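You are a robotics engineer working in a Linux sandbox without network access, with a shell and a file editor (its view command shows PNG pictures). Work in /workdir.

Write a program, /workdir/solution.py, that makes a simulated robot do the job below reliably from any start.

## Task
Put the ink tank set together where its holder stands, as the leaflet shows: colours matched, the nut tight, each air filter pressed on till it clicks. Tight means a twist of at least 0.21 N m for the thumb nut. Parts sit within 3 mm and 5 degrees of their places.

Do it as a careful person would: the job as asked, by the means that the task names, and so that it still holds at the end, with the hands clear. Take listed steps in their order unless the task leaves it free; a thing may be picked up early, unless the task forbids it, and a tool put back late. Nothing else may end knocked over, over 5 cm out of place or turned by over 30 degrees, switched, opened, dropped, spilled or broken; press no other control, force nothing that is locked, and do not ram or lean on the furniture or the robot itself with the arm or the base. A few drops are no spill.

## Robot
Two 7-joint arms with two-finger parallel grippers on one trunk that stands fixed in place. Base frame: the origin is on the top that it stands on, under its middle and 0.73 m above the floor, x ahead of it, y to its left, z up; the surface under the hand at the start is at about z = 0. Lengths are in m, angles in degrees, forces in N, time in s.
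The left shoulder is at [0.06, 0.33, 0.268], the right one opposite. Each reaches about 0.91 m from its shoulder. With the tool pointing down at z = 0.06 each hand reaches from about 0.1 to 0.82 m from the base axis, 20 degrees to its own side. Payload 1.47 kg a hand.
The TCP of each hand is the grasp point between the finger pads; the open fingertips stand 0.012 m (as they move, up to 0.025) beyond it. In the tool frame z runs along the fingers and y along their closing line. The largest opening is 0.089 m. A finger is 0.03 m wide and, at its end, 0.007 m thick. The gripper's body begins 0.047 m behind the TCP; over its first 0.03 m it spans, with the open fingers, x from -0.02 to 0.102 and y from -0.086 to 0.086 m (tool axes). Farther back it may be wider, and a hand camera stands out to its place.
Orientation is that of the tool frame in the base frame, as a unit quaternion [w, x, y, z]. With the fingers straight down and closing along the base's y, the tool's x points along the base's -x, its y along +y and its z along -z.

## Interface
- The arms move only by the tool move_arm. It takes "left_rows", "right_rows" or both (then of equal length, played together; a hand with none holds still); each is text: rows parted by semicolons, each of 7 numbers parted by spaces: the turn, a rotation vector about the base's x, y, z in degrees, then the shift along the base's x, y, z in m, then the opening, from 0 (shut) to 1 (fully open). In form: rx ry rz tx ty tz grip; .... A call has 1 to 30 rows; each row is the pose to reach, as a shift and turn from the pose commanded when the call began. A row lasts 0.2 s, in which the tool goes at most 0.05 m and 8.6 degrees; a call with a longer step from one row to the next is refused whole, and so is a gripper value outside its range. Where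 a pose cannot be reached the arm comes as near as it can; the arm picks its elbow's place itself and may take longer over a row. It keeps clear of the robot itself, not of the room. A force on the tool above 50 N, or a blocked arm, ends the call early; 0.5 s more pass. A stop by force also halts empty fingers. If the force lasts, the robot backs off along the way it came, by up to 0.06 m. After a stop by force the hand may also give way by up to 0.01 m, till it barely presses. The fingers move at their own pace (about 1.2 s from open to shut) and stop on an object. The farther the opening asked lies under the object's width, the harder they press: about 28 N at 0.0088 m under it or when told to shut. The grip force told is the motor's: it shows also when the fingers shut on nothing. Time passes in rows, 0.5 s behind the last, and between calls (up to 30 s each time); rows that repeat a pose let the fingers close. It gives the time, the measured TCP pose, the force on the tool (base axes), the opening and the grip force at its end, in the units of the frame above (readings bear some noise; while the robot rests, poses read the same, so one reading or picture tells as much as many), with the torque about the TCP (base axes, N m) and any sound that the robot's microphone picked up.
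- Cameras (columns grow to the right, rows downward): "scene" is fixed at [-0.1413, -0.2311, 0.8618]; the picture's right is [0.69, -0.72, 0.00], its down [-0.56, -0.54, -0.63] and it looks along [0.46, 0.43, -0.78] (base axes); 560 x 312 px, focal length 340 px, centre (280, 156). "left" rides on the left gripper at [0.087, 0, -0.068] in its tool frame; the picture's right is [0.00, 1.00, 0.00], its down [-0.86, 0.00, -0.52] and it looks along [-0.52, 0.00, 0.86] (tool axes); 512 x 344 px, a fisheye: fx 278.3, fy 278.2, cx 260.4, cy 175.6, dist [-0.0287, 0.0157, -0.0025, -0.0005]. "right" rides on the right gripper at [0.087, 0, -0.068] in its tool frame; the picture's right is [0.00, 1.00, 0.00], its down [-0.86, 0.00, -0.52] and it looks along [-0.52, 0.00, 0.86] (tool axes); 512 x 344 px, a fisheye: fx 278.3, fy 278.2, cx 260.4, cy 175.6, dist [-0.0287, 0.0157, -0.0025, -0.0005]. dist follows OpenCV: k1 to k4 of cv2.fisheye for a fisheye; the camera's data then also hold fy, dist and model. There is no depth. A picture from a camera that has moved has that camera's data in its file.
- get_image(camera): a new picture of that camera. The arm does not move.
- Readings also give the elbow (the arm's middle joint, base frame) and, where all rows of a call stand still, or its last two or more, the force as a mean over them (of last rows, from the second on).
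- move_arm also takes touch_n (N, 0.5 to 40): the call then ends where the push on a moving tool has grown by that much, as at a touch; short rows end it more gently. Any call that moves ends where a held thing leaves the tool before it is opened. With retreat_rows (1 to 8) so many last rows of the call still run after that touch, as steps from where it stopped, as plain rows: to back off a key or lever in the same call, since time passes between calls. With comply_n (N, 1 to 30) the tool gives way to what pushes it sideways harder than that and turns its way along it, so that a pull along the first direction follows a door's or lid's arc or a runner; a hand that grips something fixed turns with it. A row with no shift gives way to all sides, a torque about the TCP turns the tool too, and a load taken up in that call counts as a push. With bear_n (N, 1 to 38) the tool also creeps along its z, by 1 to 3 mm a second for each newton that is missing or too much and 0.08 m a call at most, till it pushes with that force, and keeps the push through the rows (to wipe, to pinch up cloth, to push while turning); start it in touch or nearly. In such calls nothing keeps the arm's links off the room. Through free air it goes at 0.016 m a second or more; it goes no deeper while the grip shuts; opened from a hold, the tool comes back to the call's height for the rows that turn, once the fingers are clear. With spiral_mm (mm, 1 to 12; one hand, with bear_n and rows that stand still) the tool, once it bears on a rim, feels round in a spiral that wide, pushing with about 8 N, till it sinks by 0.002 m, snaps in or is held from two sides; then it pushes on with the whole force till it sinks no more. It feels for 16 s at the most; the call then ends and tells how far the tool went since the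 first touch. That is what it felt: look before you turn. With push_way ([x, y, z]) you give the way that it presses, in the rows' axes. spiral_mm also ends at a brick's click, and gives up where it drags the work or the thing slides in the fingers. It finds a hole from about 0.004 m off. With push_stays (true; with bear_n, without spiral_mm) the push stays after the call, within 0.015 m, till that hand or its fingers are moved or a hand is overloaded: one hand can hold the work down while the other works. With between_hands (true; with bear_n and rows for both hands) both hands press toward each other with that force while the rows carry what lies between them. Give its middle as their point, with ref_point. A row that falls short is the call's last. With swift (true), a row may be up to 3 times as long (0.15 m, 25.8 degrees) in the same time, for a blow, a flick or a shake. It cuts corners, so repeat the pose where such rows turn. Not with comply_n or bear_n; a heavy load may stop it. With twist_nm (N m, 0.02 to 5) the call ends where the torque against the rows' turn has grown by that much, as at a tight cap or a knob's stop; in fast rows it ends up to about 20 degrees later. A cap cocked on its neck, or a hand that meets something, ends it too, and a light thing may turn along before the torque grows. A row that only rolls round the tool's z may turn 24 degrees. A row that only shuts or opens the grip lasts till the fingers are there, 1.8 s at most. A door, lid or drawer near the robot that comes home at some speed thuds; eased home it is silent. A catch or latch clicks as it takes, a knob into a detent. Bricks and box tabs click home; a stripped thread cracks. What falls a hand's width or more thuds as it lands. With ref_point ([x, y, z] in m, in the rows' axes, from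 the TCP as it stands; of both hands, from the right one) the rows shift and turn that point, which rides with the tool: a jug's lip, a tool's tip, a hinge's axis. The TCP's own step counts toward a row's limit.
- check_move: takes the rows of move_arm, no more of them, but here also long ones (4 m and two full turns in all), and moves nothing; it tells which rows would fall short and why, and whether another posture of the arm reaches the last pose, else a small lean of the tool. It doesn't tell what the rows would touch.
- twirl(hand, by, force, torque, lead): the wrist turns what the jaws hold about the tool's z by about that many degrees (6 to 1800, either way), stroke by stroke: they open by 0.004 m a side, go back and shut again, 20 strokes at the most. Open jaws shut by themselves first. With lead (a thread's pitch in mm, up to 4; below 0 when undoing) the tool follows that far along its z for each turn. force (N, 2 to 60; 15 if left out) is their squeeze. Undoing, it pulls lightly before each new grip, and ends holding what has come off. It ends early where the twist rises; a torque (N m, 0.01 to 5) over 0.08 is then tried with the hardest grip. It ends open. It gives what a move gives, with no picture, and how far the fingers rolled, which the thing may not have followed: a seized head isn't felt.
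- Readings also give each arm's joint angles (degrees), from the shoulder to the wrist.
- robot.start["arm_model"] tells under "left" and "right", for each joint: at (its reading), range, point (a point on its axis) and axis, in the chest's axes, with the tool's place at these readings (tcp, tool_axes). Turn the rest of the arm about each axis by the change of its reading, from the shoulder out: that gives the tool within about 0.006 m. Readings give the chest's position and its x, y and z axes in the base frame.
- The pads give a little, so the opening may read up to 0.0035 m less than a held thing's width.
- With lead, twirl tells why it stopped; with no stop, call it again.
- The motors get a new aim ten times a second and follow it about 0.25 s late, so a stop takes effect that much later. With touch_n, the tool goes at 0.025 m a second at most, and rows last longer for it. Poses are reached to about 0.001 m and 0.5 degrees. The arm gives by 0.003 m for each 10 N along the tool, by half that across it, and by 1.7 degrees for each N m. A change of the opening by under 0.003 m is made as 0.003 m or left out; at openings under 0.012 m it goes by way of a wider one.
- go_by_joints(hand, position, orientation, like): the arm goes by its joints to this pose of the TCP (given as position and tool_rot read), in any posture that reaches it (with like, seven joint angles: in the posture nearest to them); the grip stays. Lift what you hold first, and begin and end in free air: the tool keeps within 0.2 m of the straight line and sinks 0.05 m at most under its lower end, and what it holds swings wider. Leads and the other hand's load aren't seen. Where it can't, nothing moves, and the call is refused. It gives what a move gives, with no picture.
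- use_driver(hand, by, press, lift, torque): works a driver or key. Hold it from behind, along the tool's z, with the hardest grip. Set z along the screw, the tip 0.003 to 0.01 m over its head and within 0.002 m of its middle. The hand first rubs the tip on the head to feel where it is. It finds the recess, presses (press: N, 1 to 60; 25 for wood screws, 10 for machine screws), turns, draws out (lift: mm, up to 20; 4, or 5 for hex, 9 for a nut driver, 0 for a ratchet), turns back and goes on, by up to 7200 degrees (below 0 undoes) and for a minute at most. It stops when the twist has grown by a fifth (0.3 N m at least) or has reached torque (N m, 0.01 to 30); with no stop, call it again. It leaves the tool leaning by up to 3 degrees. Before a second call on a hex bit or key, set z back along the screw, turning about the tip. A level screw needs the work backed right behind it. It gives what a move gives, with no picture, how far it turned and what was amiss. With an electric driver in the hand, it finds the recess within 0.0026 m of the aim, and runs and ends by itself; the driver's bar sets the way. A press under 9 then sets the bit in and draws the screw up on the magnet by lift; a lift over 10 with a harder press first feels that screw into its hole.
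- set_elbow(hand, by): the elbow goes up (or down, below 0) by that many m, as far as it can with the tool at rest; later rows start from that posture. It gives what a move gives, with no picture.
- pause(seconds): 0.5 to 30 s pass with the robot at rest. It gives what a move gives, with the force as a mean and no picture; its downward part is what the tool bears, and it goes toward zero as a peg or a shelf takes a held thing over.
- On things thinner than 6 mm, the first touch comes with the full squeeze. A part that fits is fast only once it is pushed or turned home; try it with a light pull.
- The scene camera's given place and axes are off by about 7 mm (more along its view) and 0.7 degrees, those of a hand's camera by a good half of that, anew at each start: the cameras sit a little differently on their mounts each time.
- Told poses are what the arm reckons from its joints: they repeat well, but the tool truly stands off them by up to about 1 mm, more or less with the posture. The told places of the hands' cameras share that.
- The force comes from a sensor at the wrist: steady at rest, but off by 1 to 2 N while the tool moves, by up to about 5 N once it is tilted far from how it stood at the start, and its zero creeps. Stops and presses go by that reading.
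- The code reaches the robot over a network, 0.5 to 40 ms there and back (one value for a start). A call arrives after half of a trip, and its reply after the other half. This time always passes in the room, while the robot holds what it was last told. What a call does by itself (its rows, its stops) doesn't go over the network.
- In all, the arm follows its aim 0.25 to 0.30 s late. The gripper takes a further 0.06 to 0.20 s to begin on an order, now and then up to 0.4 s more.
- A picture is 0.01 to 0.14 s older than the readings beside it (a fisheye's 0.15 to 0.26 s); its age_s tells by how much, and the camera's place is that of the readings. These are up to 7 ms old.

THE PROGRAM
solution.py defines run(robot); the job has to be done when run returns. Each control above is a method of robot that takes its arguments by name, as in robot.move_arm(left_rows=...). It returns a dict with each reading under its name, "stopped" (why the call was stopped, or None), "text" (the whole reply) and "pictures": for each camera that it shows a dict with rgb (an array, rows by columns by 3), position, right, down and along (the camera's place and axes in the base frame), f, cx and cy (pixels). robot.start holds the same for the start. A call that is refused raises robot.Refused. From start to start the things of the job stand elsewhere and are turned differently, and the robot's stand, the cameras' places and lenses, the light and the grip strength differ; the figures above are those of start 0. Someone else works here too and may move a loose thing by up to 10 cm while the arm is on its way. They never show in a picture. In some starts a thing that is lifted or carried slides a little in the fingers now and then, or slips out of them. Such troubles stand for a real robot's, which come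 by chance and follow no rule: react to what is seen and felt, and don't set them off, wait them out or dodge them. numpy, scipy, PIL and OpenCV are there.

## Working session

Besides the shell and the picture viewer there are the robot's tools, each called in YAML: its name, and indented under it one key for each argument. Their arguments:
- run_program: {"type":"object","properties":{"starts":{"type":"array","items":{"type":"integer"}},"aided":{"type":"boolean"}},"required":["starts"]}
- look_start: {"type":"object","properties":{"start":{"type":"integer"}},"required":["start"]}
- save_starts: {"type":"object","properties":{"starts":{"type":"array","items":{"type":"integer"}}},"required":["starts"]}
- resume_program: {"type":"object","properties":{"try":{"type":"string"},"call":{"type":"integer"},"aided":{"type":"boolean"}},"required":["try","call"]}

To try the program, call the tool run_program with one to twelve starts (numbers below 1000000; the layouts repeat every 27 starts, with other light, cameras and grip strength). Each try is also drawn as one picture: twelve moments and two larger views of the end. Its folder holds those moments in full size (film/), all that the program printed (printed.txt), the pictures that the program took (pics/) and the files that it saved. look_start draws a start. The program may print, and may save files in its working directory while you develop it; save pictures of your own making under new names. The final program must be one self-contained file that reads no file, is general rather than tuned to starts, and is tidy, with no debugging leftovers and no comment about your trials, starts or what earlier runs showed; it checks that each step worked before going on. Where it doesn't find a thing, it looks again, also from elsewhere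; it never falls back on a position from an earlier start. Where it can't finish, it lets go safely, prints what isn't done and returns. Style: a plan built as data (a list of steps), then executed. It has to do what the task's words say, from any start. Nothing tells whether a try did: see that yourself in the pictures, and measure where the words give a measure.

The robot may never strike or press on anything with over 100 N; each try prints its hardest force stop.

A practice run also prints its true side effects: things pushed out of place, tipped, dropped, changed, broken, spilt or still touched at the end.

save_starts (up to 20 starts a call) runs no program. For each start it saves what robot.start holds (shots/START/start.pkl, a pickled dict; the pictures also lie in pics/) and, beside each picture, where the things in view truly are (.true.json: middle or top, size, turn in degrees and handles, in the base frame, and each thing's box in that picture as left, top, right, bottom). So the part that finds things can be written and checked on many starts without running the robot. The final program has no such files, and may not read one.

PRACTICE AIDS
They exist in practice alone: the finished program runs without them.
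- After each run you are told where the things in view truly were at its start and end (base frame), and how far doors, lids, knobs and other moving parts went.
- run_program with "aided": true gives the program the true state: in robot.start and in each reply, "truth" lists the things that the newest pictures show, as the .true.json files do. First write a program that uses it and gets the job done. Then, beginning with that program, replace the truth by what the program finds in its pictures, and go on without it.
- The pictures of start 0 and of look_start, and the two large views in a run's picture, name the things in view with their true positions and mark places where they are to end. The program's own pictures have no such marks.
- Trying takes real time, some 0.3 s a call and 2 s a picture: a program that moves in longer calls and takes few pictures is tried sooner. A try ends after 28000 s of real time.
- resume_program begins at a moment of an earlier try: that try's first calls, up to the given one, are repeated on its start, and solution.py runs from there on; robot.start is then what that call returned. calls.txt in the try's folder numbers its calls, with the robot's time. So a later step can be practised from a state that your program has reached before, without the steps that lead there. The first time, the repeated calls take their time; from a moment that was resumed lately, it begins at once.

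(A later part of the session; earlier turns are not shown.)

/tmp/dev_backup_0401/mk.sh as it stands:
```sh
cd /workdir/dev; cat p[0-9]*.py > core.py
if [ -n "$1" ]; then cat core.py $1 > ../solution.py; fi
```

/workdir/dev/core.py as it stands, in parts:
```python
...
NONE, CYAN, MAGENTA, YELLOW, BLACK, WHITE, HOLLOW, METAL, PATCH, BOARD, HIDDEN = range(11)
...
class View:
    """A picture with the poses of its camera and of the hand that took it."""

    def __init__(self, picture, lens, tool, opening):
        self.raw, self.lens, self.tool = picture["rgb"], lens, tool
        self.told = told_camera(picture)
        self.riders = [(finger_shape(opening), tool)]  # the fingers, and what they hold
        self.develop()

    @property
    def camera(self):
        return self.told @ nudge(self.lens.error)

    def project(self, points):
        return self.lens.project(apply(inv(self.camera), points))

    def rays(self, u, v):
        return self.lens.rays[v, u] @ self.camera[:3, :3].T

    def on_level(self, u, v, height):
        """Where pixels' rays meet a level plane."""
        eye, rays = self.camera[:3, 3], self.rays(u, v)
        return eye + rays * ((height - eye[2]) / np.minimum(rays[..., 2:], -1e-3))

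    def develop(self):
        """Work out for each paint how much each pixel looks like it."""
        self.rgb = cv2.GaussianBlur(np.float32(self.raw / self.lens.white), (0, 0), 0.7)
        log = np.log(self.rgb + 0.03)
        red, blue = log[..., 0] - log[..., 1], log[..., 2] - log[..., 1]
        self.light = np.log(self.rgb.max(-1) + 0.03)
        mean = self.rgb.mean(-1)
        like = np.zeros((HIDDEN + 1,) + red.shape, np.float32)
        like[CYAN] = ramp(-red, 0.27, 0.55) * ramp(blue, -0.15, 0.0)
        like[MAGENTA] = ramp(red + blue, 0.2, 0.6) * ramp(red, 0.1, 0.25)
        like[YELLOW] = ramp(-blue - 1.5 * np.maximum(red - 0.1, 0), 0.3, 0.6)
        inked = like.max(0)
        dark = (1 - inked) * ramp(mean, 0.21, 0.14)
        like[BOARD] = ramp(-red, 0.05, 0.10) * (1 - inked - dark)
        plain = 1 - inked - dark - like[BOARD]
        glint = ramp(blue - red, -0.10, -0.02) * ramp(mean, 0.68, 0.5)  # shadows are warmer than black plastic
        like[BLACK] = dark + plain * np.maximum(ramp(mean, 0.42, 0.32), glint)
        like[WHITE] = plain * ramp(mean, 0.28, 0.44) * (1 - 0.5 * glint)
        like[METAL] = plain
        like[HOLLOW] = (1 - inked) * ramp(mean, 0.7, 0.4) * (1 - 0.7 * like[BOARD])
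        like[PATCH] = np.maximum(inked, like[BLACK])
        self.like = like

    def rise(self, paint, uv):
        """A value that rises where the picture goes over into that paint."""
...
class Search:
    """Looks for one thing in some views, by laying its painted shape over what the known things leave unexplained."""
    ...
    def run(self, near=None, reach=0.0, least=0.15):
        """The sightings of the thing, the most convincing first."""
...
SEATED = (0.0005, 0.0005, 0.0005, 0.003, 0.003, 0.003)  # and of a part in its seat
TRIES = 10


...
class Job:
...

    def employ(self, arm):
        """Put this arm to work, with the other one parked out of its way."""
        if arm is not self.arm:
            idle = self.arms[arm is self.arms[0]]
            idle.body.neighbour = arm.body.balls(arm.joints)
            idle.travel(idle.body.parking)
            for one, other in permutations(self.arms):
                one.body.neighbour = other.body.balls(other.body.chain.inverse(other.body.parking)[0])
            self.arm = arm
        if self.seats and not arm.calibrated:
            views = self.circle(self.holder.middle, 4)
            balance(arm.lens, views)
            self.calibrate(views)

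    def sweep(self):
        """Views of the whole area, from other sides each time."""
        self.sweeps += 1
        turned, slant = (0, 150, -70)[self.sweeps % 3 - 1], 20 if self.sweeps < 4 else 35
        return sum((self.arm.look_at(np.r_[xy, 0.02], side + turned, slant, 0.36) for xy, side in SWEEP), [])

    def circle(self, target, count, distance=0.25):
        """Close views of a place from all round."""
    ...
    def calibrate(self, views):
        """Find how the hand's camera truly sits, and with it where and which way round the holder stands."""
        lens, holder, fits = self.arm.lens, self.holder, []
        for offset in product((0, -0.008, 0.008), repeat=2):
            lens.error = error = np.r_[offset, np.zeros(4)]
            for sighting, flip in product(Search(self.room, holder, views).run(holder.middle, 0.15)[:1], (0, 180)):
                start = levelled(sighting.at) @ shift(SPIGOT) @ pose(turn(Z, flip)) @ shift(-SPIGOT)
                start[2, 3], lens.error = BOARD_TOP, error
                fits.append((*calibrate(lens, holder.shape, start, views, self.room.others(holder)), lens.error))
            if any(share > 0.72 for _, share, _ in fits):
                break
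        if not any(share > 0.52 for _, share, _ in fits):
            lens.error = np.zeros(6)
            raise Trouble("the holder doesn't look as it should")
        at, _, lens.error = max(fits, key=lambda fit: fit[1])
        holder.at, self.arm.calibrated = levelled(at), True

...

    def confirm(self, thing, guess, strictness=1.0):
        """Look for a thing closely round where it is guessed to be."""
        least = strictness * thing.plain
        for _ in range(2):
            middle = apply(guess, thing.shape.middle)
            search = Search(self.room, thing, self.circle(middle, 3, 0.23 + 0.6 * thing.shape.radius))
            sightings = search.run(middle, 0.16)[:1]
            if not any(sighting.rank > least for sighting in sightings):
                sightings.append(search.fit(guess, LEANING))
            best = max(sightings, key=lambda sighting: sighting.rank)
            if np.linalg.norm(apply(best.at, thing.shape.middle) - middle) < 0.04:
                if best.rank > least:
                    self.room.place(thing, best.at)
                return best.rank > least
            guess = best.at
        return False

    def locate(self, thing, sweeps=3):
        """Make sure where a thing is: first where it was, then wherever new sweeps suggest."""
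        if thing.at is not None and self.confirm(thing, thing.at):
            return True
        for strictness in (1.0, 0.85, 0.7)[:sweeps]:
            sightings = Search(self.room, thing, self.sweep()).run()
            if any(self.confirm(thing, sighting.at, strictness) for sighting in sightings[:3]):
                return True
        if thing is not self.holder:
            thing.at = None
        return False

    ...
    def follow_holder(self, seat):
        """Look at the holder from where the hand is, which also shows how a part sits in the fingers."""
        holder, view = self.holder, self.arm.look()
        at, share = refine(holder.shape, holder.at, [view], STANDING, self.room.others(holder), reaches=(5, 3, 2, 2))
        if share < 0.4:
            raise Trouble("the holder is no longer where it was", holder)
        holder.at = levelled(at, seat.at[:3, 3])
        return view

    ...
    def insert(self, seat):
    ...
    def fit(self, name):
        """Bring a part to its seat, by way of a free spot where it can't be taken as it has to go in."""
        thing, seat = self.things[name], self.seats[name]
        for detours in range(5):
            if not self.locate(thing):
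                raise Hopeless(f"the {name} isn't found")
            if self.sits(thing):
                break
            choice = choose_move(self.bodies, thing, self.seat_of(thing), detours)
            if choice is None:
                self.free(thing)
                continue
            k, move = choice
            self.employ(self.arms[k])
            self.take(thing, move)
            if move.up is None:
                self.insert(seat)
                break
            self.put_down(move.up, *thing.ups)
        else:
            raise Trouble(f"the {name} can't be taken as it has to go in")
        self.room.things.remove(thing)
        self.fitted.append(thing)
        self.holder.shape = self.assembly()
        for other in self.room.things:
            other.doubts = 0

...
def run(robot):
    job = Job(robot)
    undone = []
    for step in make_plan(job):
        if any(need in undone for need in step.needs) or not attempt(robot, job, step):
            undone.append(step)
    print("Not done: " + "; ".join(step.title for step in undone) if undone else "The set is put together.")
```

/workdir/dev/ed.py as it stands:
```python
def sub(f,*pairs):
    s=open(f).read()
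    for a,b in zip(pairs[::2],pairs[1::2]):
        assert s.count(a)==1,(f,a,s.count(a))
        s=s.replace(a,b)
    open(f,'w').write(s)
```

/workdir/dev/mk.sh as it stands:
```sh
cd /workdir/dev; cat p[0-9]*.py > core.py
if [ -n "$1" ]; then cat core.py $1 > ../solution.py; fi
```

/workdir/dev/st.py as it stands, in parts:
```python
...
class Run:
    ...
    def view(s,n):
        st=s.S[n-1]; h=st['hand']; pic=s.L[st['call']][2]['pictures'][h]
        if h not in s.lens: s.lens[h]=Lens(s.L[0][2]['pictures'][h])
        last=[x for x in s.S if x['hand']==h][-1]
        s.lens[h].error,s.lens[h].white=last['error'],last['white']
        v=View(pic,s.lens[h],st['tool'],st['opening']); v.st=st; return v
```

```bash
cd /workdir/dev; cat tail.py tail_resume2.py tail_drop.py; grep -n -i "nut\|DROP" ../runs/023_start118/log.txt | head -40; grep -c . ../runs/023_start118/calls.txt; cat ../runs/023_start118/printed.txt | head -30
```

```text
# ================= development only
import pickle, time, functools, traceback, os
np.set_printoptions(precision=4, suppress=True, linewidth=220)
class Dev:
    out=None; clock=0; n=0; npic=0; truth=None; depth=0
def say(*a):
    if Dev.out is None: Dev.out=open(os.environ.get('DEVLOG','log.txt'),'w')
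    print('%4d %5.0f'%(Dev.n,Dev.clock),*a,file=Dev.out,flush=True)
def mm(v): return '['+' '.join('%.1f'%(1000*x) for x in v)+']'
def sp(at): return 'None' if at is None else mm(at[:3,3])+' tilt %.1f yaw %.1f'%(tilt_of(at),heading(at[:3,0]))
class Proxy:
    def __init__(s,robot):
        s.r,s.start,s.Refused=robot,robot.start,robot.Refused; s.f=open('calls.pkl','wb'); s.dump('start',{},robot.start)
    def dump(s,name,kw,o):
        if isinstance(o,dict):
            o=dict(o); o['pictures']={c:dict(p,rgb=cv2.imencode('.png',p['rgb'])[1]) for c,p in (o.get('pictures') or {}).items()}
        pickle.dump((name,kw,o),s.f); s.f.flush()
    def __getattr__(s,name):
        def f(**kw):
            Dev.n+=1
            try: o=getattr(s.r,name)(**kw)
            except s.Refused as e: s.dump(name,kw,str(e)); say('REFUSED',name,str(e)[:200]); raise
            s.dump(name,kw,o); note(name,kw,o); return o
        return f
def note(name,kw,o):
    Dev.clock=o.get('clock',Dev.clock)
    if name=='get_image': Dev.npic+=1; return
    h=kw.get('hand') or ('right' if 'right_rows' in kw else 'left')
    odd=o.get('stopped') or o.get('heard') or 'out of reach' in o['text']
    if odd or name=='twirl' or any(k in kw for k in('touch_n','bear_n','twist_nm')) or (name=='move_arm' and kw[h+'_rows'].count(';')in(0,2)):
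        opts={k:v for k,v in kw.items() if 'rows' not in k and k not in('position','orientation','like','hand')}
        say('    .',name,opts or '',mm(o[h+'_position']),'F',o[h+'_ft_force'],'op',o[h+'_opening'],'HEARD '+str(o['heard']) if o.get('heard') else '',(o.get('stopped') or '').split('): ')[-1][:70],[l[:150] for l in o['text'].split('\n') if 'out of reach' in l or 'since the first' in l or 'rolled' in l] or '')
def hook(owner,name,after=None,before=None):
    g=globals(); f=g[name] if owner is None else getattr(owner,name)
    @functools.wraps(f)
    def w(*a,**k):
        if before: before(*a,**k)
        r=f(*a,**k)
        if after: after(r,*a,**k)
        return r
    if owner is None: g[name]=w
    else: setattr(owner,name,w)
def quiet(owner,name):
    f=globals()[name] if owner is None else getattr(owner,name)
    def w(*a,**k):
        Dev.depth+=1
        try: return f(*a,**k)
        finally: Dev.depth-=1
    if owner is None: globals()[name]=w
    else: setattr(owner,name,w)
quiet(Search,'run'); quiet(None,'find_load')
Dev.best=[]
def _ref(r,shape,at,views,*a,**k):
    Dev.best.append(r[1])
    if not Dev.depth: say('  refine pic',Dev.npic,'r %.3f'%shape.radius,'d',mm(apply(r[0],shape.middle)-apply(at,shape.middle)),'rot',Rotation.from_matrix(r[0][:3,:3]@at[:3,:3].T).as_rotvec(degrees=True).round(1),'share %.2f'%r[1])
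hook(None,'refine',_ref)
hook(None,'calibrate',lambda r,lens,*a:say('  calibrate',sp(r[0]),'share %.2f'%r[1],mm(lens.error)))
hook(Search,'run',lambda r,s,*a,**k:say('  search',s.thing.name,'pic',Dev.npic,len(s.views),'views:',' | '.join('%s q %.2f sh %.2f'%(sp(x.at),x.quality,x.share) for x in r[:3])))
hook(None,'find_load',lambda r,v,sh,at:say('  in hand pic',Dev.npic,'d',mm((apply(r,sh.middle)-apply(at,sh.middle))@v.tool[:3,:3]),'rot %.1f'%gap(r,at)[1],'shares %.2f %.2f'%(Dev.best[0],max(Dev.best))),lambda *a:Dev.best.clear())
hook(Job,'seen_height',lambda r,s,p,*a:say('  seated',p.name,r,np.round(Dev.best,2)),lambda *a:Dev.best.clear())
quiet(Job,'seen_height')
hook(None,'choose_move',lambda r,b,t,s,*a:say('  move',None if r is None else '%s merit %.1f w %.3f up %s tool %s held %s'%('LR'[r[0]],r[1].merit,r[1].width,r[1].up,sp(r[1].take),mm(r[1].held[:3,3]))))
def _watch(s,view,near,*but):
    o=[]
    for t in s.room.things:
        if t not in but and t.at is not None and np.linalg.norm(t.middle[:2]-near[:2])<0.22:
            m=view.match(t.shape,t.at,3,s.room.others(t))
            if m.expected>20: o.append('%s %.2f/%d'%(t.name,m.weight.sum()/m.expected,m.expected))
    say('  watch pic',Dev.npic,o)
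hook(Job,'watch',None,_watch)
hook(Job,'lower',lambda r,s,seat,twin:say('  lowered',r,'off',mm((s.arm.tool@s.arm.held)[:3,3]-(s.holder.at@seat.at)[:3,3]),'rest %.1f'%(seat.rest*1000)))
hook(Job,'read_patches',lambda r,*a:say('  inks',r))
hook(Room,'find_board',lambda r,s,v:say('  board',r and (sp(s.board[1]),mm(s.board[0].high))))
hook(Job,'put_down',lambda r,s,*a:say('  put down',sp(s.room.things[-1].at)))
hook(Body,'route',lambda r,*a:(r is None or len(r)>1) and say('  route',r and len(r)))
hook(Body,'vantage',lambda r,s,t,*a:r is None and say('  no vantage',t))
hook(None,'attempt',None,lambda r,j,s:say('STEP',s.title))
hook(Trouble,'__init__',lambda r,s,*a:say('TROUBLE',a[0]))
def _end(r,robot,job,step):
    if not r: say('FAILED',step.title)
hook(None,'attempt',_end)
_run=run
def run(robot):
    _run(Proxy(robot)); say('END pics',Dev.npic,'cpu %.0f'%time.process_time(),'MB',__import__('resource').getrusage(0).ru_maxrss//1024)

# ---- dev: go on from a moment of an earlier try of layout LAYOUT, with everything before FIRST fitted; stop after LAST
def run(robot):
    base=pickle.load(open(f'/workdir/shots/{LAYOUT}/start.pkl','rb'))
    o=robot.pause(seconds=.5); pics={h:robot.get_image(camera=h)['pictures'][h] for h in ('left','right')}
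    class R: pass
    r=R(); r.Refused=robot.Refused; r.start=dict(o,arm_model=base['arm_model'],pictures=pics)
    for n in 'move_arm','pause','get_image','go_by_joints','twirl': setattr(r,n,getattr(robot,n))
    r=Proxy(r); job=Job(r); plan=make_plan(job); names=[s.arguments for s in plan]; k=names.index((FIRST,))
    S=make_seats((1,2,3,4)); allthings=dict(job.things)
    hs=holder_shape
    def full(inks,*but): return Shape(hs(inks).solids+[x.shifted(S[p.name].at[:3,3]) for p in job.fitted if p not in but for x in p.shape.solids],0.005)
    Job.assembly=lambda s,*but: full(s.inks,*but); globals()['holder_shape']=lambda: full((PATCH,)*4)
    for s in plan[1:k]:
        t=allthings[s.arguments[0]]
        if t in job.room.things: job.room.things.remove(t); job.fitted.append(t); del job.things[t.name]
    if not attempt(r,job,plan[0]): return
    for t in job.fitted: t.at=job.seat_of(t); job.things[t.name]=t
    for s in plan[k:names.index((LAST,))+1]: attempt(r,job,s)
    say('END')

# ---- dev: let each part fall once, to practise finding and taking it again
_take=Job.take; _dropped=set()
def take(s,thing,move):
    if not hasattr(Dev,'rng'): Dev.rng=np.random.default_rng(int(s.arms[0].robot.start['pictures']['left']['rgb'].sum())+SALT)
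    _take(s,thing,move); rng,arm=Dev.rng,s.arm
    if move.up is not None or thing.name in _dropped or not any(k in thing.name for k in KINDS): return
    _dropped.add(thing.name); u=rng.random(); here=arm.tool.copy(); way=(s.seat_of(thing)[:3,3]-here[:3,3])*[1,1,0]
    if u<0.35: mode='here'; arm.go(backed(move.take,rng.uniform(0.04,gap(here,move.take)[0])))
    else:
        mode='way' if u<0.75 else 'over'
        to=way*rng.uniform(.2,1) if mode=='way' else way+np.r_[rng.normal(0,.02,2),0]
        tool=shift(*to)@here@pose(turn(Z,rng.uniform(-40,40)))
        if s.arm.body.route(arm.joints,tool,arm.balls(),s.room.obstacles()): arm.travel(tool)
    say('DROP',thing.name,mode,mm(arm.tool[:3,3]))
    arm.set_grip(arm.opening+0.01); arm.set_grip(0.0)
    raise Trouble('test fall',thing)
Job.take=take
14:  43    61   search thumb nut pic 14 14 views: [101.2 124.4 0.0] tilt 0.0 yaw -1.7 q 0.94 sh 0.96
28:  61   112 DROP cyan tank here [334.6 35.7 153.4]
109: 218   339 DROP magenta tank way [328.0 249.4 224.1]
197: 391   586 DROP yellow tank here [409.2 512.7 178.2]
233: 452   675 DROP black tank here [228.7 410.7 125.7]
305: 569   841 STEP put the thumb nut on the stud
306: 578   851   search thumb nut pic 144 3 views: [101.2 123.7 0.0] tilt 0.0 yaw -3.5 q 0.97 sh 0.90
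315: 588   865 TROUBLE the fingers didn't shut on the thumb nut
317: 599   879   search thumb nut pic 149 3 views: [88.4 204.5 27.0] tilt 179.8 yaw 3.7 q 0.96 sh 0.59
318: 608   888   search thumb nut pic 152 3 views: [83.6 217.7 14.8] tilt 90.0 yaw 16.7 q 0.99 sh 0.83
319: 617   897   search thumb nut pic 155 3 views: [83.7 218.0 14.8] tilt 90.0 yaw 15.8 q 0.99 sh 0.84
339: 649   948   search thumb nut pic 162 3 views: [414.1 197.9 9.0] tilt 0.0 yaw 3.5 q 0.83 sh 0.93
349: 661   966 DROP thumb nut way [304.5 181.5 189.2]
352: 663   969 TROUBLE the thumb nut slipped out of the fingers
354: 673   981   search thumb nut pic 167 3 views: [323.2 189.2 32.6] tilt 179.8 yaw 4.2 q 1.00 sh 0.23
356: 703  1030   search thumb nut pic 177 10 views: [319.7 197.9 9.0] tilt 0.0 yaw -0.4 q 1.00 sh 0.25 | [309.3 220.4 72.8] tilt 179.8 yaw -4.0 q 0.93 sh 0.21
357: 712  1054   search thumb nut pic 180 3 views: [320.8 193.1 36.2] tilt 166.3 yaw 2.9 q 1.00 sh 0.18
359: 721  1066   search thumb nut pic 183 3 views: [320.6 190.9 36.0] tilt 179.8 yaw -3.0 q 1.00 sh 0.21
361: 730  1081   search thumb nut pic 186 3 views: [315.3 182.1 23.8] tilt 90.0 yaw 114.6 q 0.99 sh 0.29
363: 760  1132   search thumb nut pic 196 10 views: [333.3 203.2 16.0] tilt 61.0 yaw -0.2 q 0.93 sh 0.37
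364: 769  1155   search thumb nut pic 199 3 views: [315.9 182.4 26.4] tilt 95.4 yaw 113.6 q 1.00 sh 0.29 | [314.0 223.5 16.9] tilt 48.0 yaw 3.7 q 0.86 sh 0.15
366: 799  1194   search thumb nut pic 209 10 views: [323.1 191.0 36.0] tilt 179.8 yaw -0.2 q 0.99 sh 0.25
367: 808  1217   search thumb nut pic 212 3 views: [329.1 202.3 15.5] tilt 44.7 yaw 4.0 q 0.99 sh 0.23 | [313.3 222.9 17.2] tilt 46.3 yaw 0.8 q 0.88 sh 0.15
369: 838  1263   search thumb nut pic 222 10 views: [341.3 180.5 23.8] tilt 90.0 yaw -141.2 q 0.95 sh 0.34
370: 847  1282   search thumb nut pic 225 3 views: [330.1 205.7 19.3] tilt 61.0 yaw 1.6 q 0.98 sh 0.21
372: 847  1282 TROUBLE the thumb nut isn't found
373: 847  1282 FAILED put the thumb nut on the stud
848
put the cyan tank into its pocket: the cyan tank slipped out of the fingers
put the magenta tank into its pocket: the magenta tank slipped out of the fingers
put the magenta tank into its pocket: the magenta tank slipped out of the fingers
put the magenta tank into its pocket: the magenta tank slipped out of the fingers
put the magenta tank into its pocket: the magenta tank slipped out of the fingers
put the yellow tank into its pocket: the yellow tank slipped out of the fingers
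put the yellow tank into its pocket: the yellow tank slipped out of the fingers
put the black tank into its pocket: the black tank slipped out of the fingers
put the thumb nut on the stud: the fingers didn't shut on the thumb nut
put the thumb nut on the stud: the thumb nut slipped out of the fingers
put the thumb nut on the stud: the thumb nut isn't found
Not done: put the thumb nut on the stud
```

```bash
cd /workdir/dev; export OMP_NUM_THREADS=1; cat > /tmp/e.py <<'E'
import sys; sys.path.insert(0,'/workdir/dev')
from ed import sub
sub('p4_vision.py',
"""    def develop(self):
        \"\"\"Work out for each paint how much each pixel looks like it.\"\"\"
        self.rgb = cv2.GaussianBlur(np.float32(self.raw / self.lens.white), (0, 0), 0.7)""",
"""    def develop(self, gain=1.0):
        \"\"\"Work out for each paint how much each pixel looks like it; a gain brings out what lies in the shade.\"\"\"
        self.rgb = cv2.GaussianBlur(np.float32(gain * self.raw / self.lens.white), (0, 0), 0.7)""",
"""        self.like = like
""","""        self.like = like
        return self
""")
sub('p9_job.py',
"TRIES = 10\n",
"ROUNDS = ((1.0, 1.0), (0.85, 1.0), (0.7, 1.0), (0.45, 2.4))  # the strictness and the gain of each new search\nTRIES = 10\n",
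"    def confirm(self, thing, guess, strictness=1.0):","    def confirm(self, thing, guess, strictness=1.0, gain=1.0):",
"""            search = Search(self.room, thing, self.circle(middle, 3, 0.23 + 0.6 * thing.shape.radius))
""","""            views = self.circle(middle, 3, 0.23 + 0.6 * thing.shape.radius)
            search = Search(self.room, thing, [view.develop(gain) for view in views])
""",
"""    def locate(self, thing, sweeps=3):""","""    def locate(self, thing, rounds):""",
"""        for strictness in (1.0, 0.85, 0.7)[:sweeps]:
            sightings = Search(self.room, thing, self.sweep()).run()
            if any(self.confirm(thing, sighting.at, strictness) for sighting in sightings[:3]):""",
"""        for strictness, gain in ROUNDS[:rounds]:
            sightings = Search(self.room, thing, [view.develop(gain) for view in self.sweep()]).run()
            if any(self.confirm(thing, sighting.at, strictness, gain) for sighting in sightings[:3]):""",
"            if not self.locate(thing):","            if not self.locate(thing, 4 if thing.paint == BLACK else 3):  # black hardly shows in deep shade")
E
python3 /tmp/e.py; grep -n "locate(" p*.py; sh mk.sh; (cat core.py tail.py; echo "LAYOUT,FIRST,LAST=118%27,'thumb nut','thumb nut'"; cat tail_resume2.py) > ../solution.py; ls ../shots | tr '\n' ' '; sed -n 660,668p ../runs/023_start118/calls.txt | cut -c1-200
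```

```text
p9_job.py:142:    def locate(self, thing, rounds):
p9_job.py:259:            choice = nearness[other] > -0.03 and self.locate(other, 1) and choose_move(self.bodies, other, None)
p9_job.py:353:                self.locate(thing, 3 if thing is self.holder else 1)
p9_job.py:380:                self.locate(thing, 1)
p9_job.py:389:            if not self.locate(thing, 4 if thing.paint == BLACK else 3):  # black hardly shows in deep shade
0 1 10 11 12 13 14 15 16 17 18 19 2 20 21 22 23 24 25 26 3 4 5 6 7 8 9 660 964.7 s move_arm
661 966.3 s go_by_joints
662 967.4 s move_arm
663 968.8 s move_arm
664 969.9 s move_arm
665 971.8 s go_by_joints
666 972.8 s pause
667 972.8 s get_image
668 975.3 s go_by_joints
```

```bash
cd /workdir; grep -n "ROUNDS\|LAYOUT,FIRST" solution.py; python3 -m py_compile solution.py && echo compiles; ls runs | tail -12
```

```text
1517:ROUNDS = ((1.0, 1.0), (0.85, 1.0), (0.7, 1.0), (0.45, 2.4))  # the strictness and the gain of each new search
1653:        for strictness, gain in ROUNDS[:rounds]:
2106:LAYOUT,FIRST,LAST=118%27,'thumb nut','thumb nut'
compiles
022_start108
022_start113
023_start109
023_start110
023_start111
023_start114
023_start117
023_start118
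023_start120
023_start121
023_start128
023_start129
```

resume_program:
  try: "023_start118"
  call: 664

```text
start 118: the program ran to its end; ended at 1224 s after 130 calls; force stops 0; side effects: none; picture: runs/024_start118/film.png
truly, at the start (base frame, m): cyan ink tank middle [0.334, 0.035, 0.059], turned 83.0 degrees; magenta ink tank middle [0.192, 0.536, 0.059], turned -114.0 degrees; yellow ink tank middle [0.413, 0.513, 0.059], turned 76.0 degrees; black ink tank middle [0.229, 0.41, 0.059], turned -104.0 degrees; clamp bar middle [0.232, -0.065, 0.026], turned -90.0 degrees; cyan air filter middle [0.275, -0.162, 0.02], turned -173.0 degrees; magenta air filter middle [0.407, 0.055, 0.02], turned -178.0 degrees; yellow air filter middle [0.174, -0.07, 0.011], turned 14.0 degrees; black air filter middle [0.422, -0.066, 0.02], turned 166.0 degrees; thumb nut middle [0.102, 0.123, 0.014], turned 7.0 degrees; leaflet middle [0.635, 0.175, 0.133], turned -90.0 degrees; blue project board middle [0.355, 0.175, 0.011], turned -90.0 degrees; tank holder middle [0.262, 0.175, 0.064], turned -90.0 degrees
truly, at the end (base frame, m): cyan ink tank middle [0.269, 0.253, 0.067], turned -90.0 degrees; magenta ink tank middle [0.27, 0.211, 0.067], turned -90.0 degrees; yellow ink tank middle [0.27, 0.139, 0.067], turned -90.0 degrees; black ink tank middle [0.27, 0.096, 0.067], turned -91.0 degrees; clamp bar middle [0.259, 0.174, 0.102], turned -90.0 degrees; cyan air filter middle [0.275, -0.162, 0.02], turned -173.0 degrees; magenta air filter middle [0.407, 0.055, 0.02], turned -178.0 degrees; yellow air filter middle [0.174, -0.07, 0.011], turned 14.0 degrees; black air filter middle [0.422, -0.066, 0.02], turned 166.0 degrees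; thumb nut middle [0.33, 0.188, 0.024], turned 120.0 degrees; tank holder middle [0.262, 0.175, 0.064], turned -90.0 degrees; blue project board middle [0.355, 0.175, 0.011], turned -90.0 degrees; box of coloured card middle [-0.005, -0.63, 0.039], turned 180.0 degrees
find the holder and the parts: the holder doesn't look as it should
find the holder and the parts: the holder doesn't look as it should
find the holder and the parts: the holder doesn't look as it should
```

```bash
cd /workdir; cut -c1-220 runs/024_start118/log.txt | head -30; head -12 runs/023_start118/log.txt | cut -c1-200
```

```text
   0     0 STEP find the holder and the parts
  31  1011   board ('[353.5 177.7 0.0] tilt 0.0 yaw 0.0', '[170.9 370.2 9.0]')
  31  1011   search holder pic 10 10 views: [258.4 176.1 12.6] tilt 0.3 yaw 0.2 q 0.52 sh 0.49
  43  1030   search holder pic 14 4 views: [258.5 175.0 9.0] tilt 0.0 yaw 0.2 q 0.55 sh 0.40
  43  1030   calibrate [259.1 175.3 9.0] tilt 0.0 yaw 0.2 share 0.48 [-0.6 -0.9 1.6 3.6 4.6 0.3]
  43  1030   calibrate [279.5 175.5 9.0] tilt 0.0 yaw -180.0 share 0.16 [-0.1 -1.4 1.5 1.8 2.8 1.1]
  43  1030   search holder pic 14 4 views: [260.7 175.9 1.3] tilt 0.4 yaw 0.5 q 0.51 sh 0.28
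  43  1030   calibrate [259.1 175.3 9.0] tilt 0.0 yaw 0.2 share 0.48 [-0.6 -0.9 1.6 3.6 4.6 0.3]
  43  1030   calibrate [277.2 175.3 9.0] tilt 0.0 yaw -179.8 share 0.13 [0.7 -2.6 0.8 2.3 0.5 -0.1]
  43  1030   search holder pic 14 4 views: [249.3 170.6 9.0] tilt 0.0 yaw 0.1 q 0.47 sh 0.20
  43  1030   calibrate [249.8 171.4 9.0] tilt 0.0 yaw 0.1 share 0.22 [0.2 4.0 2.8 -6.4 -1.0 0.4]
  43  1030   calibrate [273.3 172.3 9.0] tilt 0.0 yaw -179.8 share 0.12 [0.6 3.0 0.1 -3.5 -0.1 0.1]
  43  1030   search holder pic 14 4 views: [260.9 166.9 9.0] tilt 0.0 yaw -0.1 q 0.48 sh 0.22
  43  1030   calibrate [259.1 175.3 9.0] tilt 0.0 yaw 0.2 share 0.48 [-0.6 -0.9 1.6 3.6 4.5 0.4]
  43  1030   calibrate [283.1 167.9 9.0] tilt 0.0 yaw 179.6 share 0.08 [-5.5 0.9 -7.0 -0.1 -4.7 0.1]
  43  1030   search holder pic 14 4 views: [260.9 184.0 4.1] tilt 0.8 yaw -0.0 q 0.44 sh 0.18
  43  1030   calibrate [259.1 175.3 9.0] tilt 0.0 yaw 0.3 share 0.48 [-0.5 -0.9 1.6 3.7 4.5 0.2]
  43  1030   calibrate [281.3 182.2 9.0] tilt 0.0 yaw -179.7 share 0.10 [-5.2 -2.9 -0.8 2.1 -4.5 -0.2]
  43  1030   search holder pic 14 4 views: [247.5 177.9 9.0] tilt 0.0 yaw -0.1 q 0.46 sh 0.16
  43  1030   calibrate [250.1 174.5 9.0] tilt 0.0 yaw 0.3 share 0.20 [-1.1 4.0 5.6 -1.1 -2.9 0.3]
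  43  1030   calibrate [272.5 175.4 9.0] tilt 0.0 yaw -179.7 share 0.12 [-3.5 3.9 -1.9 0.4 -0.9 0.0]
  43  1030   search holder pic 14 4 views: [259.2 167.9 9.0] tilt 0.0 yaw 0.3 q 0.47 sh 0.20
  43  1030   calibrate [259.1 175.3 9.0] tilt 0.0 yaw 0.3 share 0.48 [-0.6 -0.9 1.6 3.6 4.6 0.2]
  43  1030   calibrate [279.8 171.5 9.0] tilt 0.0 yaw 179.8 share 0.12 [2.8 -0.6 -1.9 1.5 1.8 0.7]
  43  1030   search holder pic 14 4 views: 
  43  1030   search holder pic 14 4 views: [248.6 170.5 9.0] tilt 0.0 yaw 0.7 q 0.45 sh 0.16
  43  1030   calibrate [251.5 173.0 9.0] tilt 0.0 yaw 0.3 share 0.22 [1.9 2.4 6.9 -4.8 -2.1 -0.1]
  43  1030   calibrate [272.7 172.2 9.0] tilt 0.0 yaw -179.7 share 0.11 [4.5 4.3 -0.3 -0.3 3.2 1.1]
  43  1030 TROUBLE the holder doesn't look as it should
  73  1106   board ('[355.0 173.6 0.0] tilt 0.0 yaw 0.2', '[169.5 369.0 9.0]')
   0     0 STEP find the holder and the parts
  31    44   board ('[353.6 176.5 0.0] tilt 0.0 yaw 0.0', '[170.9 369.0 9.0]')
  31    44   search holder pic 10 10 views: [258.6 176.8 12.4] tilt 0.2 yaw -0.1 q 0.87 sh 0.62
  43    61   search holder pic 14 4 views: [259.2 175.2 9.0] tilt 0.0 yaw 0.1 q 0.93 sh 0.69
  43    61   calibrate [259.1 175.3 9.0] tilt 0.0 yaw -0.1 share 0.82 [0.3 -1.2 1.7 1.6 1.8 1.4]
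  43    61   calibrate [279.1 175.3 9.0] tilt 0.0 yaw 179.9 share 0.62 [0.3 -1.3 1.6 1.2 1.5 1.1]
  43    61   inks (1, 2, 3, 4)
  43    61   board ('[354.3 176.0 0.0] tilt 0.0 yaw -0.2', '[169.1 368.6 9.0]')
  43    61   search clamp bar pic 14 14 views: [230.9 -63.9 21.0] tilt 1.1 yaw -0.0 q 1.00 sh 0.79
  43    61   search cyan tank pic 14 14 views: [333.1 35.4 9.0] tilt 0.0 yaw 172.6 q 0.86 sh 0.84
  43    61   search magenta tank pic 14 14 views: [191.1 537.2 10.7] tilt 0.4 yaw -25.9 q 0.80 sh 0.72
  43    61   search yellow tank pic 14 14 views: [412.4 512.9 9.0] tilt 0.0 yaw 165.3 q 0.84 sh 0.84
```

```bash
cd /workdir/runs; for d in 021_start* 022_start*; do echo -n "$d review: "; sed -n '/STEP check the finished/,$p' $d/log.txt | grep refine | head -1 | sed 's/.*share//' | tr '\n' ' '; echo -n " follow after bar: "; sed -n '/STEP put the thumb/,/STEP check/p' $d/log.txt | grep 'refine.*r 0.1[23]' | sed 's/.*share//' | sort -n | awk '{a[NR]=$1} END{printf "n %d min %s med %s max %s", NR,a[1],a[int((NR+1)/2)],a[NR]}'; echo; done; grep -l "calibrate" */log.txt | while read f; do n=$(sed -n '/STEP put the cyan tank/,$p' $f | grep -c "  calibrate"); [ $n -gt 0 ] && echo "$f $(sed -n '/STEP put the cyan tank/,$p' $f | grep -E "  calibrate|STEP" | grep -B1 -m1 calibrate | cut -c1-120 | tr '\n' '|')"; done; grep TROUBLE 024_start118/log.txt; grep calibrate 024_start118/log.txt | sed 's/.*share//' | sort -rn | uniq | head -4
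```

```text
021_start106 review:  0.56  follow after bar: n 20 min 0.46 med 0.61 max 0.74
021_start81 review:  0.59  follow after bar: n 20 min 0.59 med 0.65 max 0.78
021_start83 review:  0.59  follow after bar: n 20 min 0.56 med 0.65 max 0.73
021_start87 review:  0.54  follow after bar: n 20 min 0.50 med 0.57 max 0.70
021_start88 review:  0.62  follow after bar: n 20 min 0.53 med 0.61 max 0.77
021_start89 review:  0.58  follow after bar: n 20 min 0.49 med 0.61 max 0.70
021_start94 review:  0.62  follow after bar: n 20 min 0.52 med 0.60 max 0.68
021_start95 review:  0.62  follow after bar: n 20 min 0.53 med 0.61 max 0.76
021_start96 review:  0.63  follow after bar: n 20 min 0.52 med 0.62 max 0.73
021_start97 review:  0.56  follow after bar: n 20 min 0.51 med 0.60 max 0.78
022_start100 review:  0.56  follow after bar: n 20 min 0.47 med 0.60 max 0.64
022_start108 review:  0.61  follow after bar: n 20 min 0.52 med 0.64 max 0.79
022_start113 review:  0.61  follow after bar: n 20 min 0.55 med 0.63 max 0.80
022_start100/log.txt  198   343 STEP lay the clamp bar over the tanks| 222   374   calibrate [260.1 175.0 9.0] tilt 0.0 yaw 0.2 share 0.68 [1.3 3.8 -1.8 1.2 2.2 1.5]|
022_start108/log.txt  197   309 STEP lay the clamp bar over the tanks| 221   341   calibrate [259.2 174.4 9.0] tilt 0.0 yaw 0.3 share 0.71 [-0.7 -1.2 3.5 3.7 0.8 1.0]|
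022_start113/log.txt  193   319 STEP lay the clamp bar over the tanks| 217   350   calibrate [259.2 174.5 9.0] tilt 0.0 yaw 0.1 share 0.73 [3.4 2.7 0.8 1.4 0.2 -1.2]|
  43  1030 TROUBLE the holder doesn't look as it should
  85  1125 TROUBLE the holder doesn't look as it should
 127  1224 TROUBLE the holder doesn't look as it should
 0.48 [-0.8 -1.0 1.7 3.0 5.1 0.6]
 0.48 [-0.8 -0.8 1.6 3.8 5.5 0.3]
 0.48 [-0.8 -0.8 1.6 3.7 5.6 0.3]
 0.48 [-0.6 -0.9 1.6 3.6 4.6 0.3]
```

```bash
cd /workdir/runs; for d in 01[4-9]_start* 023_start*; do [ -f $d/log.txt ] || continue; sed -n '/STEP put the thumb/,/STEP check/p' $d/log.txt | grep 'refine.*r 0.1[23]' | sed 's/.*share//' | sort -n | awk -v d=$d '{a[NR]=$1} END{if(NR) printf "%s n%d %s/%s; ", substr(d,10),NR,a[1],a[int((NR+1)/2)]}'; done; echo; grep -h -B1 "TROUBLE the holder is no longer" 0[12]*/log.txt | grep refine | cut -c1-150 | head -20
```

```text
28 n20 0.55/0.63; 32 n20 0.58/0.66; 38 n20 0.51/0.63; 44 n20 0.54/0.65; 45 n20 0.59/0.66; 46 n20 0.49/0.61; 47 n20 0.56/0.64; 49 n16 0.57/0.62; 50 n20 0.50/0.61; 51 n20 0.56/0.64; 60 n20 0.54/0.66; 67 n20 0.52/0.65; 69 n20 0.58/0.67; 75 n20 0.46/0.62; 109 n3 0.57/0.58; 110 n3 0.45/0.47; 111 n3 0.60/0.60; 114 n3 0.55/0.57; 117 n3 0.58/0.58; 120 n3 0.51/0.53; 121 n3 0.50/0.56; 128 n3 0.47/0.48; 129 n3 0.62/0.66; 
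 340   543   refine pic 82 r 0.127 d [-1.3 1.4 -0.1] rot [ 0.   0.  -0.1] share 0.19
 284   467   refine pic 67 r 0.127 d [-2.0 -0.7 0.1] rot [ 0.  -0.  -0.3] share 0.26
 420   680   refine pic 102 r 0.127 d [2.0 1.3 -0.0] rot [-0. -0. -0.] share 0.04
 367   577   refine pic 89 r 0.127 d [-2.0 0.6 0.2] rot [ 0.  0. -0.] share 0.20
```

```bash
cd /workdir/dev; cat > /tmp/e.py <<'E'
import sys; sys.path.insert(0,'/workdir/dev')
from ed import sub
sub('p9_job.py',
"""    def employ(self, arm):""",
"""    @property
    def clarity(self):
        \"\"\"How well the holder's borders can show: the bright bar hardly stands out from the lids under it.\"\"\"
        return 0.8 if any(part.paint == METAL for part in self.fitted) else 1.0

    def employ(self, arm):""",
"any(share > 0.72 for","any(share > 0.72 * self.clarity for",
"any(share > 0.52 for","any(share > 0.52 * self.clarity for",
"        if share < 0.4:\n","        if share < 0.4 * self.clarity:\n")
E
python3 /tmp/e.py; sh mk.sh; (cat core.py tail.py; echo "LAYOUT,FIRST,LAST=118%27,'thumb nut','thumb nut'"; cat tail_resume2.py) > ../solution.py; python3 -m py_compile ../solution.py
```

```text
(no output)
```

resume_program:
  try: "023_start118"
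  call: 664

```text
start 118: the program ran to its end; ended at 1888 s after 540 calls; force stops 0; side effects: none; picture: runs/025_start118/film.png
truly, at the start (base frame, m): cyan ink tank middle [0.334, 0.035, 0.059], turned 83.0 degrees; magenta ink tank middle [0.192, 0.536, 0.059], turned -114.0 degrees; yellow ink tank middle [0.413, 0.513, 0.059], turned 76.0 degrees; black ink tank middle [0.229, 0.41, 0.059], turned -104.0 degrees; clamp bar middle [0.232, -0.065, 0.026], turned -90.0 degrees; cyan air filter middle [0.275, -0.162, 0.02], turned -173.0 degrees; magenta air filter middle [0.407, 0.055, 0.02], turned -178.0 degrees; yellow air filter middle [0.174, -0.07, 0.011], turned 14.0 degrees; black air filter middle [0.422, -0.066, 0.02], turned 166.0 degrees; thumb nut middle [0.102, 0.123, 0.014], turned 7.0 degrees; leaflet middle [0.635, 0.175, 0.133], turned -90.0 degrees; blue project board middle [0.355, 0.175, 0.011], turned -90.0 degrees; tank holder middle [0.262, 0.175, 0.064], turned -90.0 degrees
truly, at the end (base frame, m): cyan ink tank middle [0.27, 0.253, 0.067], turned -90.0 degrees; magenta ink tank middle [0.27, 0.211, 0.067], turned -90.0 degrees; yellow ink tank middle [0.27, 0.139, 0.067], turned -90.0 degrees; black ink tank middle [0.27, 0.096, 0.067], turned -90.0 degrees; clamp bar middle [0.26, 0.174, 0.102], turned -90.0 degrees; cyan air filter middle [0.275, -0.162, 0.02], turned -173.0 degrees; magenta air filter middle [0.407, 0.055, 0.02], turned -178.0 degrees; yellow air filter middle [0.174, -0.07, 0.011], turned 14.0 degrees; black air filter middle [0.422, -0.066, 0.02], turned 166.0 degrees; thumb nut middle [0.26, 0.175, 0.127], turned -87.0 degrees; tank holder middle [0.262, 0.175, 0.064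], turned -90.0 degrees; blue project board middle [0.355, 0.175, 0.011], turned -90.0 degrees; leaflet middle [0.635, 0.175, 0.133], turned -90.0 degrees; box of coloured card middle [-0.005, -0.63, 0.039], turned 180.0 degrees
put the thumb nut on the stud: the thumb nut is no longer where it was
```

```bash
cd /workdir; sed -n '/STEP put the thumb/,$p' runs/025_start118/log.txt | grep -v "^ *[0-9]* *[0-9]* *\. " | cut -c1-170 | head -60
```

```text
 100  1160 STEP put the thumb nut on the stud
 130  1235   search thumb nut pic 43 10 views: [332.8 203.0 14.0] tilt 52.7 yaw 6.0 q 0.92 sh 0.42
 139  1259   search thumb nut pic 46 3 views: [316.3 182.8 26.4] tilt 99.0 yaw 113.2 q 1.00 sh 0.32
 139  1259   refine pic 46 r 0.025 d [1.0 1.7 -0.9] rot [-9.1 -1.9 -7. ] share 0.20
 169  1295   search thumb nut pic 56 10 views: [325.1 191.4 35.4] tilt 179.6 yaw -2.4 q 0.99 sh 0.31
 178  1314   search thumb nut pic 59 3 views: [316.5 182.9 24.6] tilt 95.8 yaw 109.9 q 0.99 sh 0.33
 178  1314   refine pic 59 r 0.025 d [0.8 -3.1 -4.6] rot [-11.6  -2.5   4.1] share 0.19
 208  1358   search thumb nut pic 69 10 views: [341.6 179.2 23.8] tilt 90.0 yaw -138.1 q 0.94 sh 0.33
 217  1380   search thumb nut pic 72 3 views: [316.0 182.1 25.6] tilt 96.2 yaw 113.9 q 0.99 sh 0.32
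 217  1380   refine pic 72 r 0.025 d [1.4 0.5 -2.6] rot [  2.7   5.6 -14.1] share 0.18
 247  1427   search thumb nut pic 82 10 views: [326.2 200.1 17.3] tilt 57.1 yaw 13.0 q 0.76 sh 0.45
 256  1444   search thumb nut pic 85 3 views: [315.9 183.2 25.2] tilt 96.4 yaw 110.1 q 0.86 sh 0.41
 256  1444   move L merit 8.6 w 0.030 up [0. 0. 1.] tool [348.0 195.4 41.1] tilt 143.6 yaw 20.8 held [-18.2 0.0 33.2]
 260  1454   watch pic 86 ['holder 0.48/495', 'magenta filter 0.99/62']
 260  1454   refine pic 86 r 0.025 d [0.3 -0.1 -0.0] rot [ 0.  -0.   4.9] share 0.32
 260  1454 TROUBLE the thumb nut is no longer where it was
 269  1465   search thumb nut pic 89 3 views: [314.9 182.3 27.6] tilt 90.1 yaw 112.4 q 0.98 sh 0.25
 269  1465   refine pic 89 r 0.025 d [0.3 0.1 -0.1] rot [ 9.1  2.  -1.1] share 0.30
 299  1504   search thumb nut pic 99 10 views: [321.1 189.0 36.0] tilt 179.8 yaw -6.8 q 0.99 sh 0.22
 308  1523   search thumb nut pic 102 3 views: [316.1 182.9 25.7] tilt 97.0 yaw 109.5 q 0.99 sh 0.33
 308  1523   refine pic 102 r 0.025 d [-0.5 2.2 -0.3] rot [-0.3  7.8  4.4] share 0.17
 338  1567   search thumb nut pic 112 10 views: [339.1 177.0 16.0] tilt 61.0 yaw -148.9 q 0.94 sh 0.32
 347  1587   search thumb nut pic 115 3 views: [325.6 187.6 36.0] tilt 179.8 yaw -0.1 q 1.00 sh 0.16
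 347  1587   refine pic 115 r 0.025 d [0.8 -0.6 0.2] rot [-0.2 -2.3  4.5] share 0.15
 377  1634   search thumb nut pic 125 10 views: [328.3 187.5 7.1] tilt 12.5 yaw 0.9 q 0.93 sh 0.39
 386  1658   search thumb nut pic 128 3 views: [315.7 181.3 23.8] tilt 90.0 yaw 115.0 q 0.99 sh 0.23
 386  1658   refine pic 128 r 0.025 d [0.7 3.9 -3.5] rot [ 2.  -2.7 -0.8] share 0.25
 416  1694   search thumb nut pic 138 10 views: [302.1 106.3 84.7] tilt 167.2 yaw -1.9 q 0.87 sh 0.28 | [321.9 190.1 36.0] tilt 179.8 yaw -1.5 q 0.99 sh 0.26
 425  1718   search thumb nut pic 141 3 views: [313.3 199.6 22.3] tilt 57.9 yaw 24.0 q 1.00 sh 0.33
 425  1718   refine pic 141 r 0.025 d [-2.9 1.9 -1.3] rot [-2.5 -4.2 -1. ] share 0.06
 434  1734   search thumb nut pic 144 3 views: [325.6 188.4 36.0] tilt 179.8 yaw -1.2 q 1.00 sh 0.17
 434  1734   refine pic 144 r 0.025 d [-1.3 0.0 4.4] rot [-2.2 -6.8 -5.6] share 0.28
 443  1748   search thumb nut pic 147 3 views: [315.3 181.9 23.8] tilt 90.0 yaw 114.0 q 0.99 sh 0.30
 443  1748   refine pic 147 r 0.025 d [-1.5 0.9 -1.1] rot [-1.2 10.8 -0.8] share 0.18
 473  1792   search thumb nut pic 157 10 views: [342.2 180.5 23.8] tilt 90.0 yaw -131.3 q 0.79 sh 0.38
 482  1809   search thumb nut pic 160 3 views: [316.5 181.1 25.9] tilt 96.5 yaw 115.4 q 0.84 sh 0.36
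 482  1809   move L merit 8.2 w 0.030 up [0. 0. 1.] tool [347.5 196.0 41.8] tilt 143.5 yaw 25.7 held [-18.2 0.0 33.2]
 486  1818   watch pic 161 ['holder 0.45/503', 'magenta filter 0.97/63']
 486  1818   refine pic 161 r 0.025 d [1.0 1.4 -0.0] rot [ 0.  -0.  -1.8] share 0.31
 489  1820   refine pic 162 r 0.025 d [-0.2 -0.1 -0.0] rot [ 0.  -0.  -3.2] share 0.26
 495  1829   in hand pic 163 d [-1.1 0.1 -1.0] rot 0.0 shares 0.58 0.68
 495  1829   move L merit 10.0 w 0.030 up None tool [415.4 196.9 48.7] tilt 180.0 yaw -120.0 held [0.0 0.0 39.7]
 498  1836   in hand pic 164 d [0.1 0.2 0.3] rot 0.0 shares 0.83 0.83
 498  1836   watch pic 164 ['holder 0.43/555', 'magenta filter 0.98/47']
 503  1848   put down [415.6 197.1 9.0] tilt 0.2 yaw 149.8
 503  1848   route 2
 513  1861   search thumb nut pic 167 3 views: [414.2 196.5 9.0] tilt 0.0 yaw -1.7 q 0.84 sh 0.91
 513  1861   move L merit 10.0 w 0.030 up None tool [414.2 196.5 48.7] tilt 180.0 yaw 88.3 held [0.0 0.0 39.7]
 517  1865   watch pic 168 ['holder 0.55/451', 'magenta filter 0.94/64']
 517  1865   refine pic 168 r 0.025 d [0.2 0.5 -0.0] rot [-0.  0. -4.] share 0.82
 520  1867   refine pic 169 r 0.025 d [0.4 -0.2 -0.0] rot [ 0. -0. -2.] share 0.81
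 527  1878   in hand pic 170 d [-0.4 0.2 0.0] rot 0.0 shares 0.93 0.93
 527  1878   refine pic 170 r 0.127 d [0.1 0.2 0.3] rot [ 0.   0.  -0.2] share 0.55
 530  1881   in hand pic 171 d [-0.4 -0.2 -0.2] rot 0.0 shares 0.88 0.88
 530  1881   refine pic 171 r 0.127 d [0.0 -0.1 0.2] rot [-0.  0. -0.] share 0.54
 533  1884   lowered True off [0.5 -0.3 5.9] rest 5.6
 537  1888   refine pic 172 r 0.127 d [-0.1 0.3 0.2] rot [0. 0. 0.] share 0.61
 537  1888   seated thumb nut 0.0056 [0.08 0.87]
 537  1888 END
```

```bash
cd /workdir/dev; sh mk.sh; cp core.py ../solution.py; cd ..; python3 -m py_compile solution.py && echo compiles; awk 'length>120' solution.py | wc -l; grep -n -i "debug\|dev\b\|pickle\|open(\|truth\|todo\|print(" solution.py; python3 -m pyflakes solution.py 2>&1 | head; sed -n 1,69p solution.py; md5sum solution.py
```

```text
compiles
0
2010:            print(f"{step.title}: {trouble}")
2024:    print("Not done: " + "; ".join(step.title for step in undone) if undone else "The set is put together.")
python3.13: No module named pyflakes
"""Put the ink tank set together in its holder: tanks, clamp bar, thumb nut and air filters.

Every part is a painted model that is fitted to the hand camera's pictures; the holder serves to calibrate that camera.
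A part is gripped as it has to go in, or else first stood on a free spot. Each step makes sure by sight, touch or sound
that it has worked, and is tried again from a new look if it hasn't. The plan is at the end of the file.
"""
import math
from dataclasses import dataclass, replace
from itertools import permutations, product

import cv2
import numpy as np
from scipy.spatial.transform import Rotation


# ---------------------------------------------------------------- poses

X, Y, Z = np.eye(3)


def unit(v):
    v = np.asarray(v, float)
    return v / (np.linalg.norm(v, axis=-1, keepdims=True) + 1e-12)


def turn(axis, degrees):
    return Rotation.from_rotvec(unit(axis) * math.radians(degrees)).as_matrix()


def pose(rot=np.eye(3), at=(0, 0, 0)):
    out = np.eye(4)
    out[:3, :3], out[:3, 3] = rot, at
    return out


def shift(x=0.0, y=0.0, z=0.0):
    return pose(at=(x, y, z))


def inv(t):
    return np.linalg.inv(t)


def apply(t, points):
    return np.asarray(points, float) @ t[:3, :3].T + t[:3, 3]


def nudge(v):
    """The pose of a shift (m) followed by a rotation vector (rad)."""
    return pose(Rotation.from_rotvec(v[3:]).as_matrix(), v[:3])


def gap(a, b):
    """Distance (m) and angle (degrees) between two poses."""
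    angle = Rotation.from_matrix(a[:3, :3].T @ b[:3, :3]).magnitude()
    return np.linalg.norm(a[:3, 3] - b[:3, 3]), math.degrees(angle)


def heading(v):
    return math.degrees(math.atan2(v[1], v[0]))


def tilt_of(t):
    return math.degrees(math.acos(np.clip(t[2, 2], -1, 1)))


def tool_down(at, side, lean=0.0):
    """Fingers down, the camera on the side with that heading; lean swings the tips toward that side."""
    return pose(turn(Z, side) @ turn(Y, -lean) @ np.diag([1.0, -1.0, -1.0]), at)
cab4124078c6663e9d51e8b1821b13ae  solution.py
```

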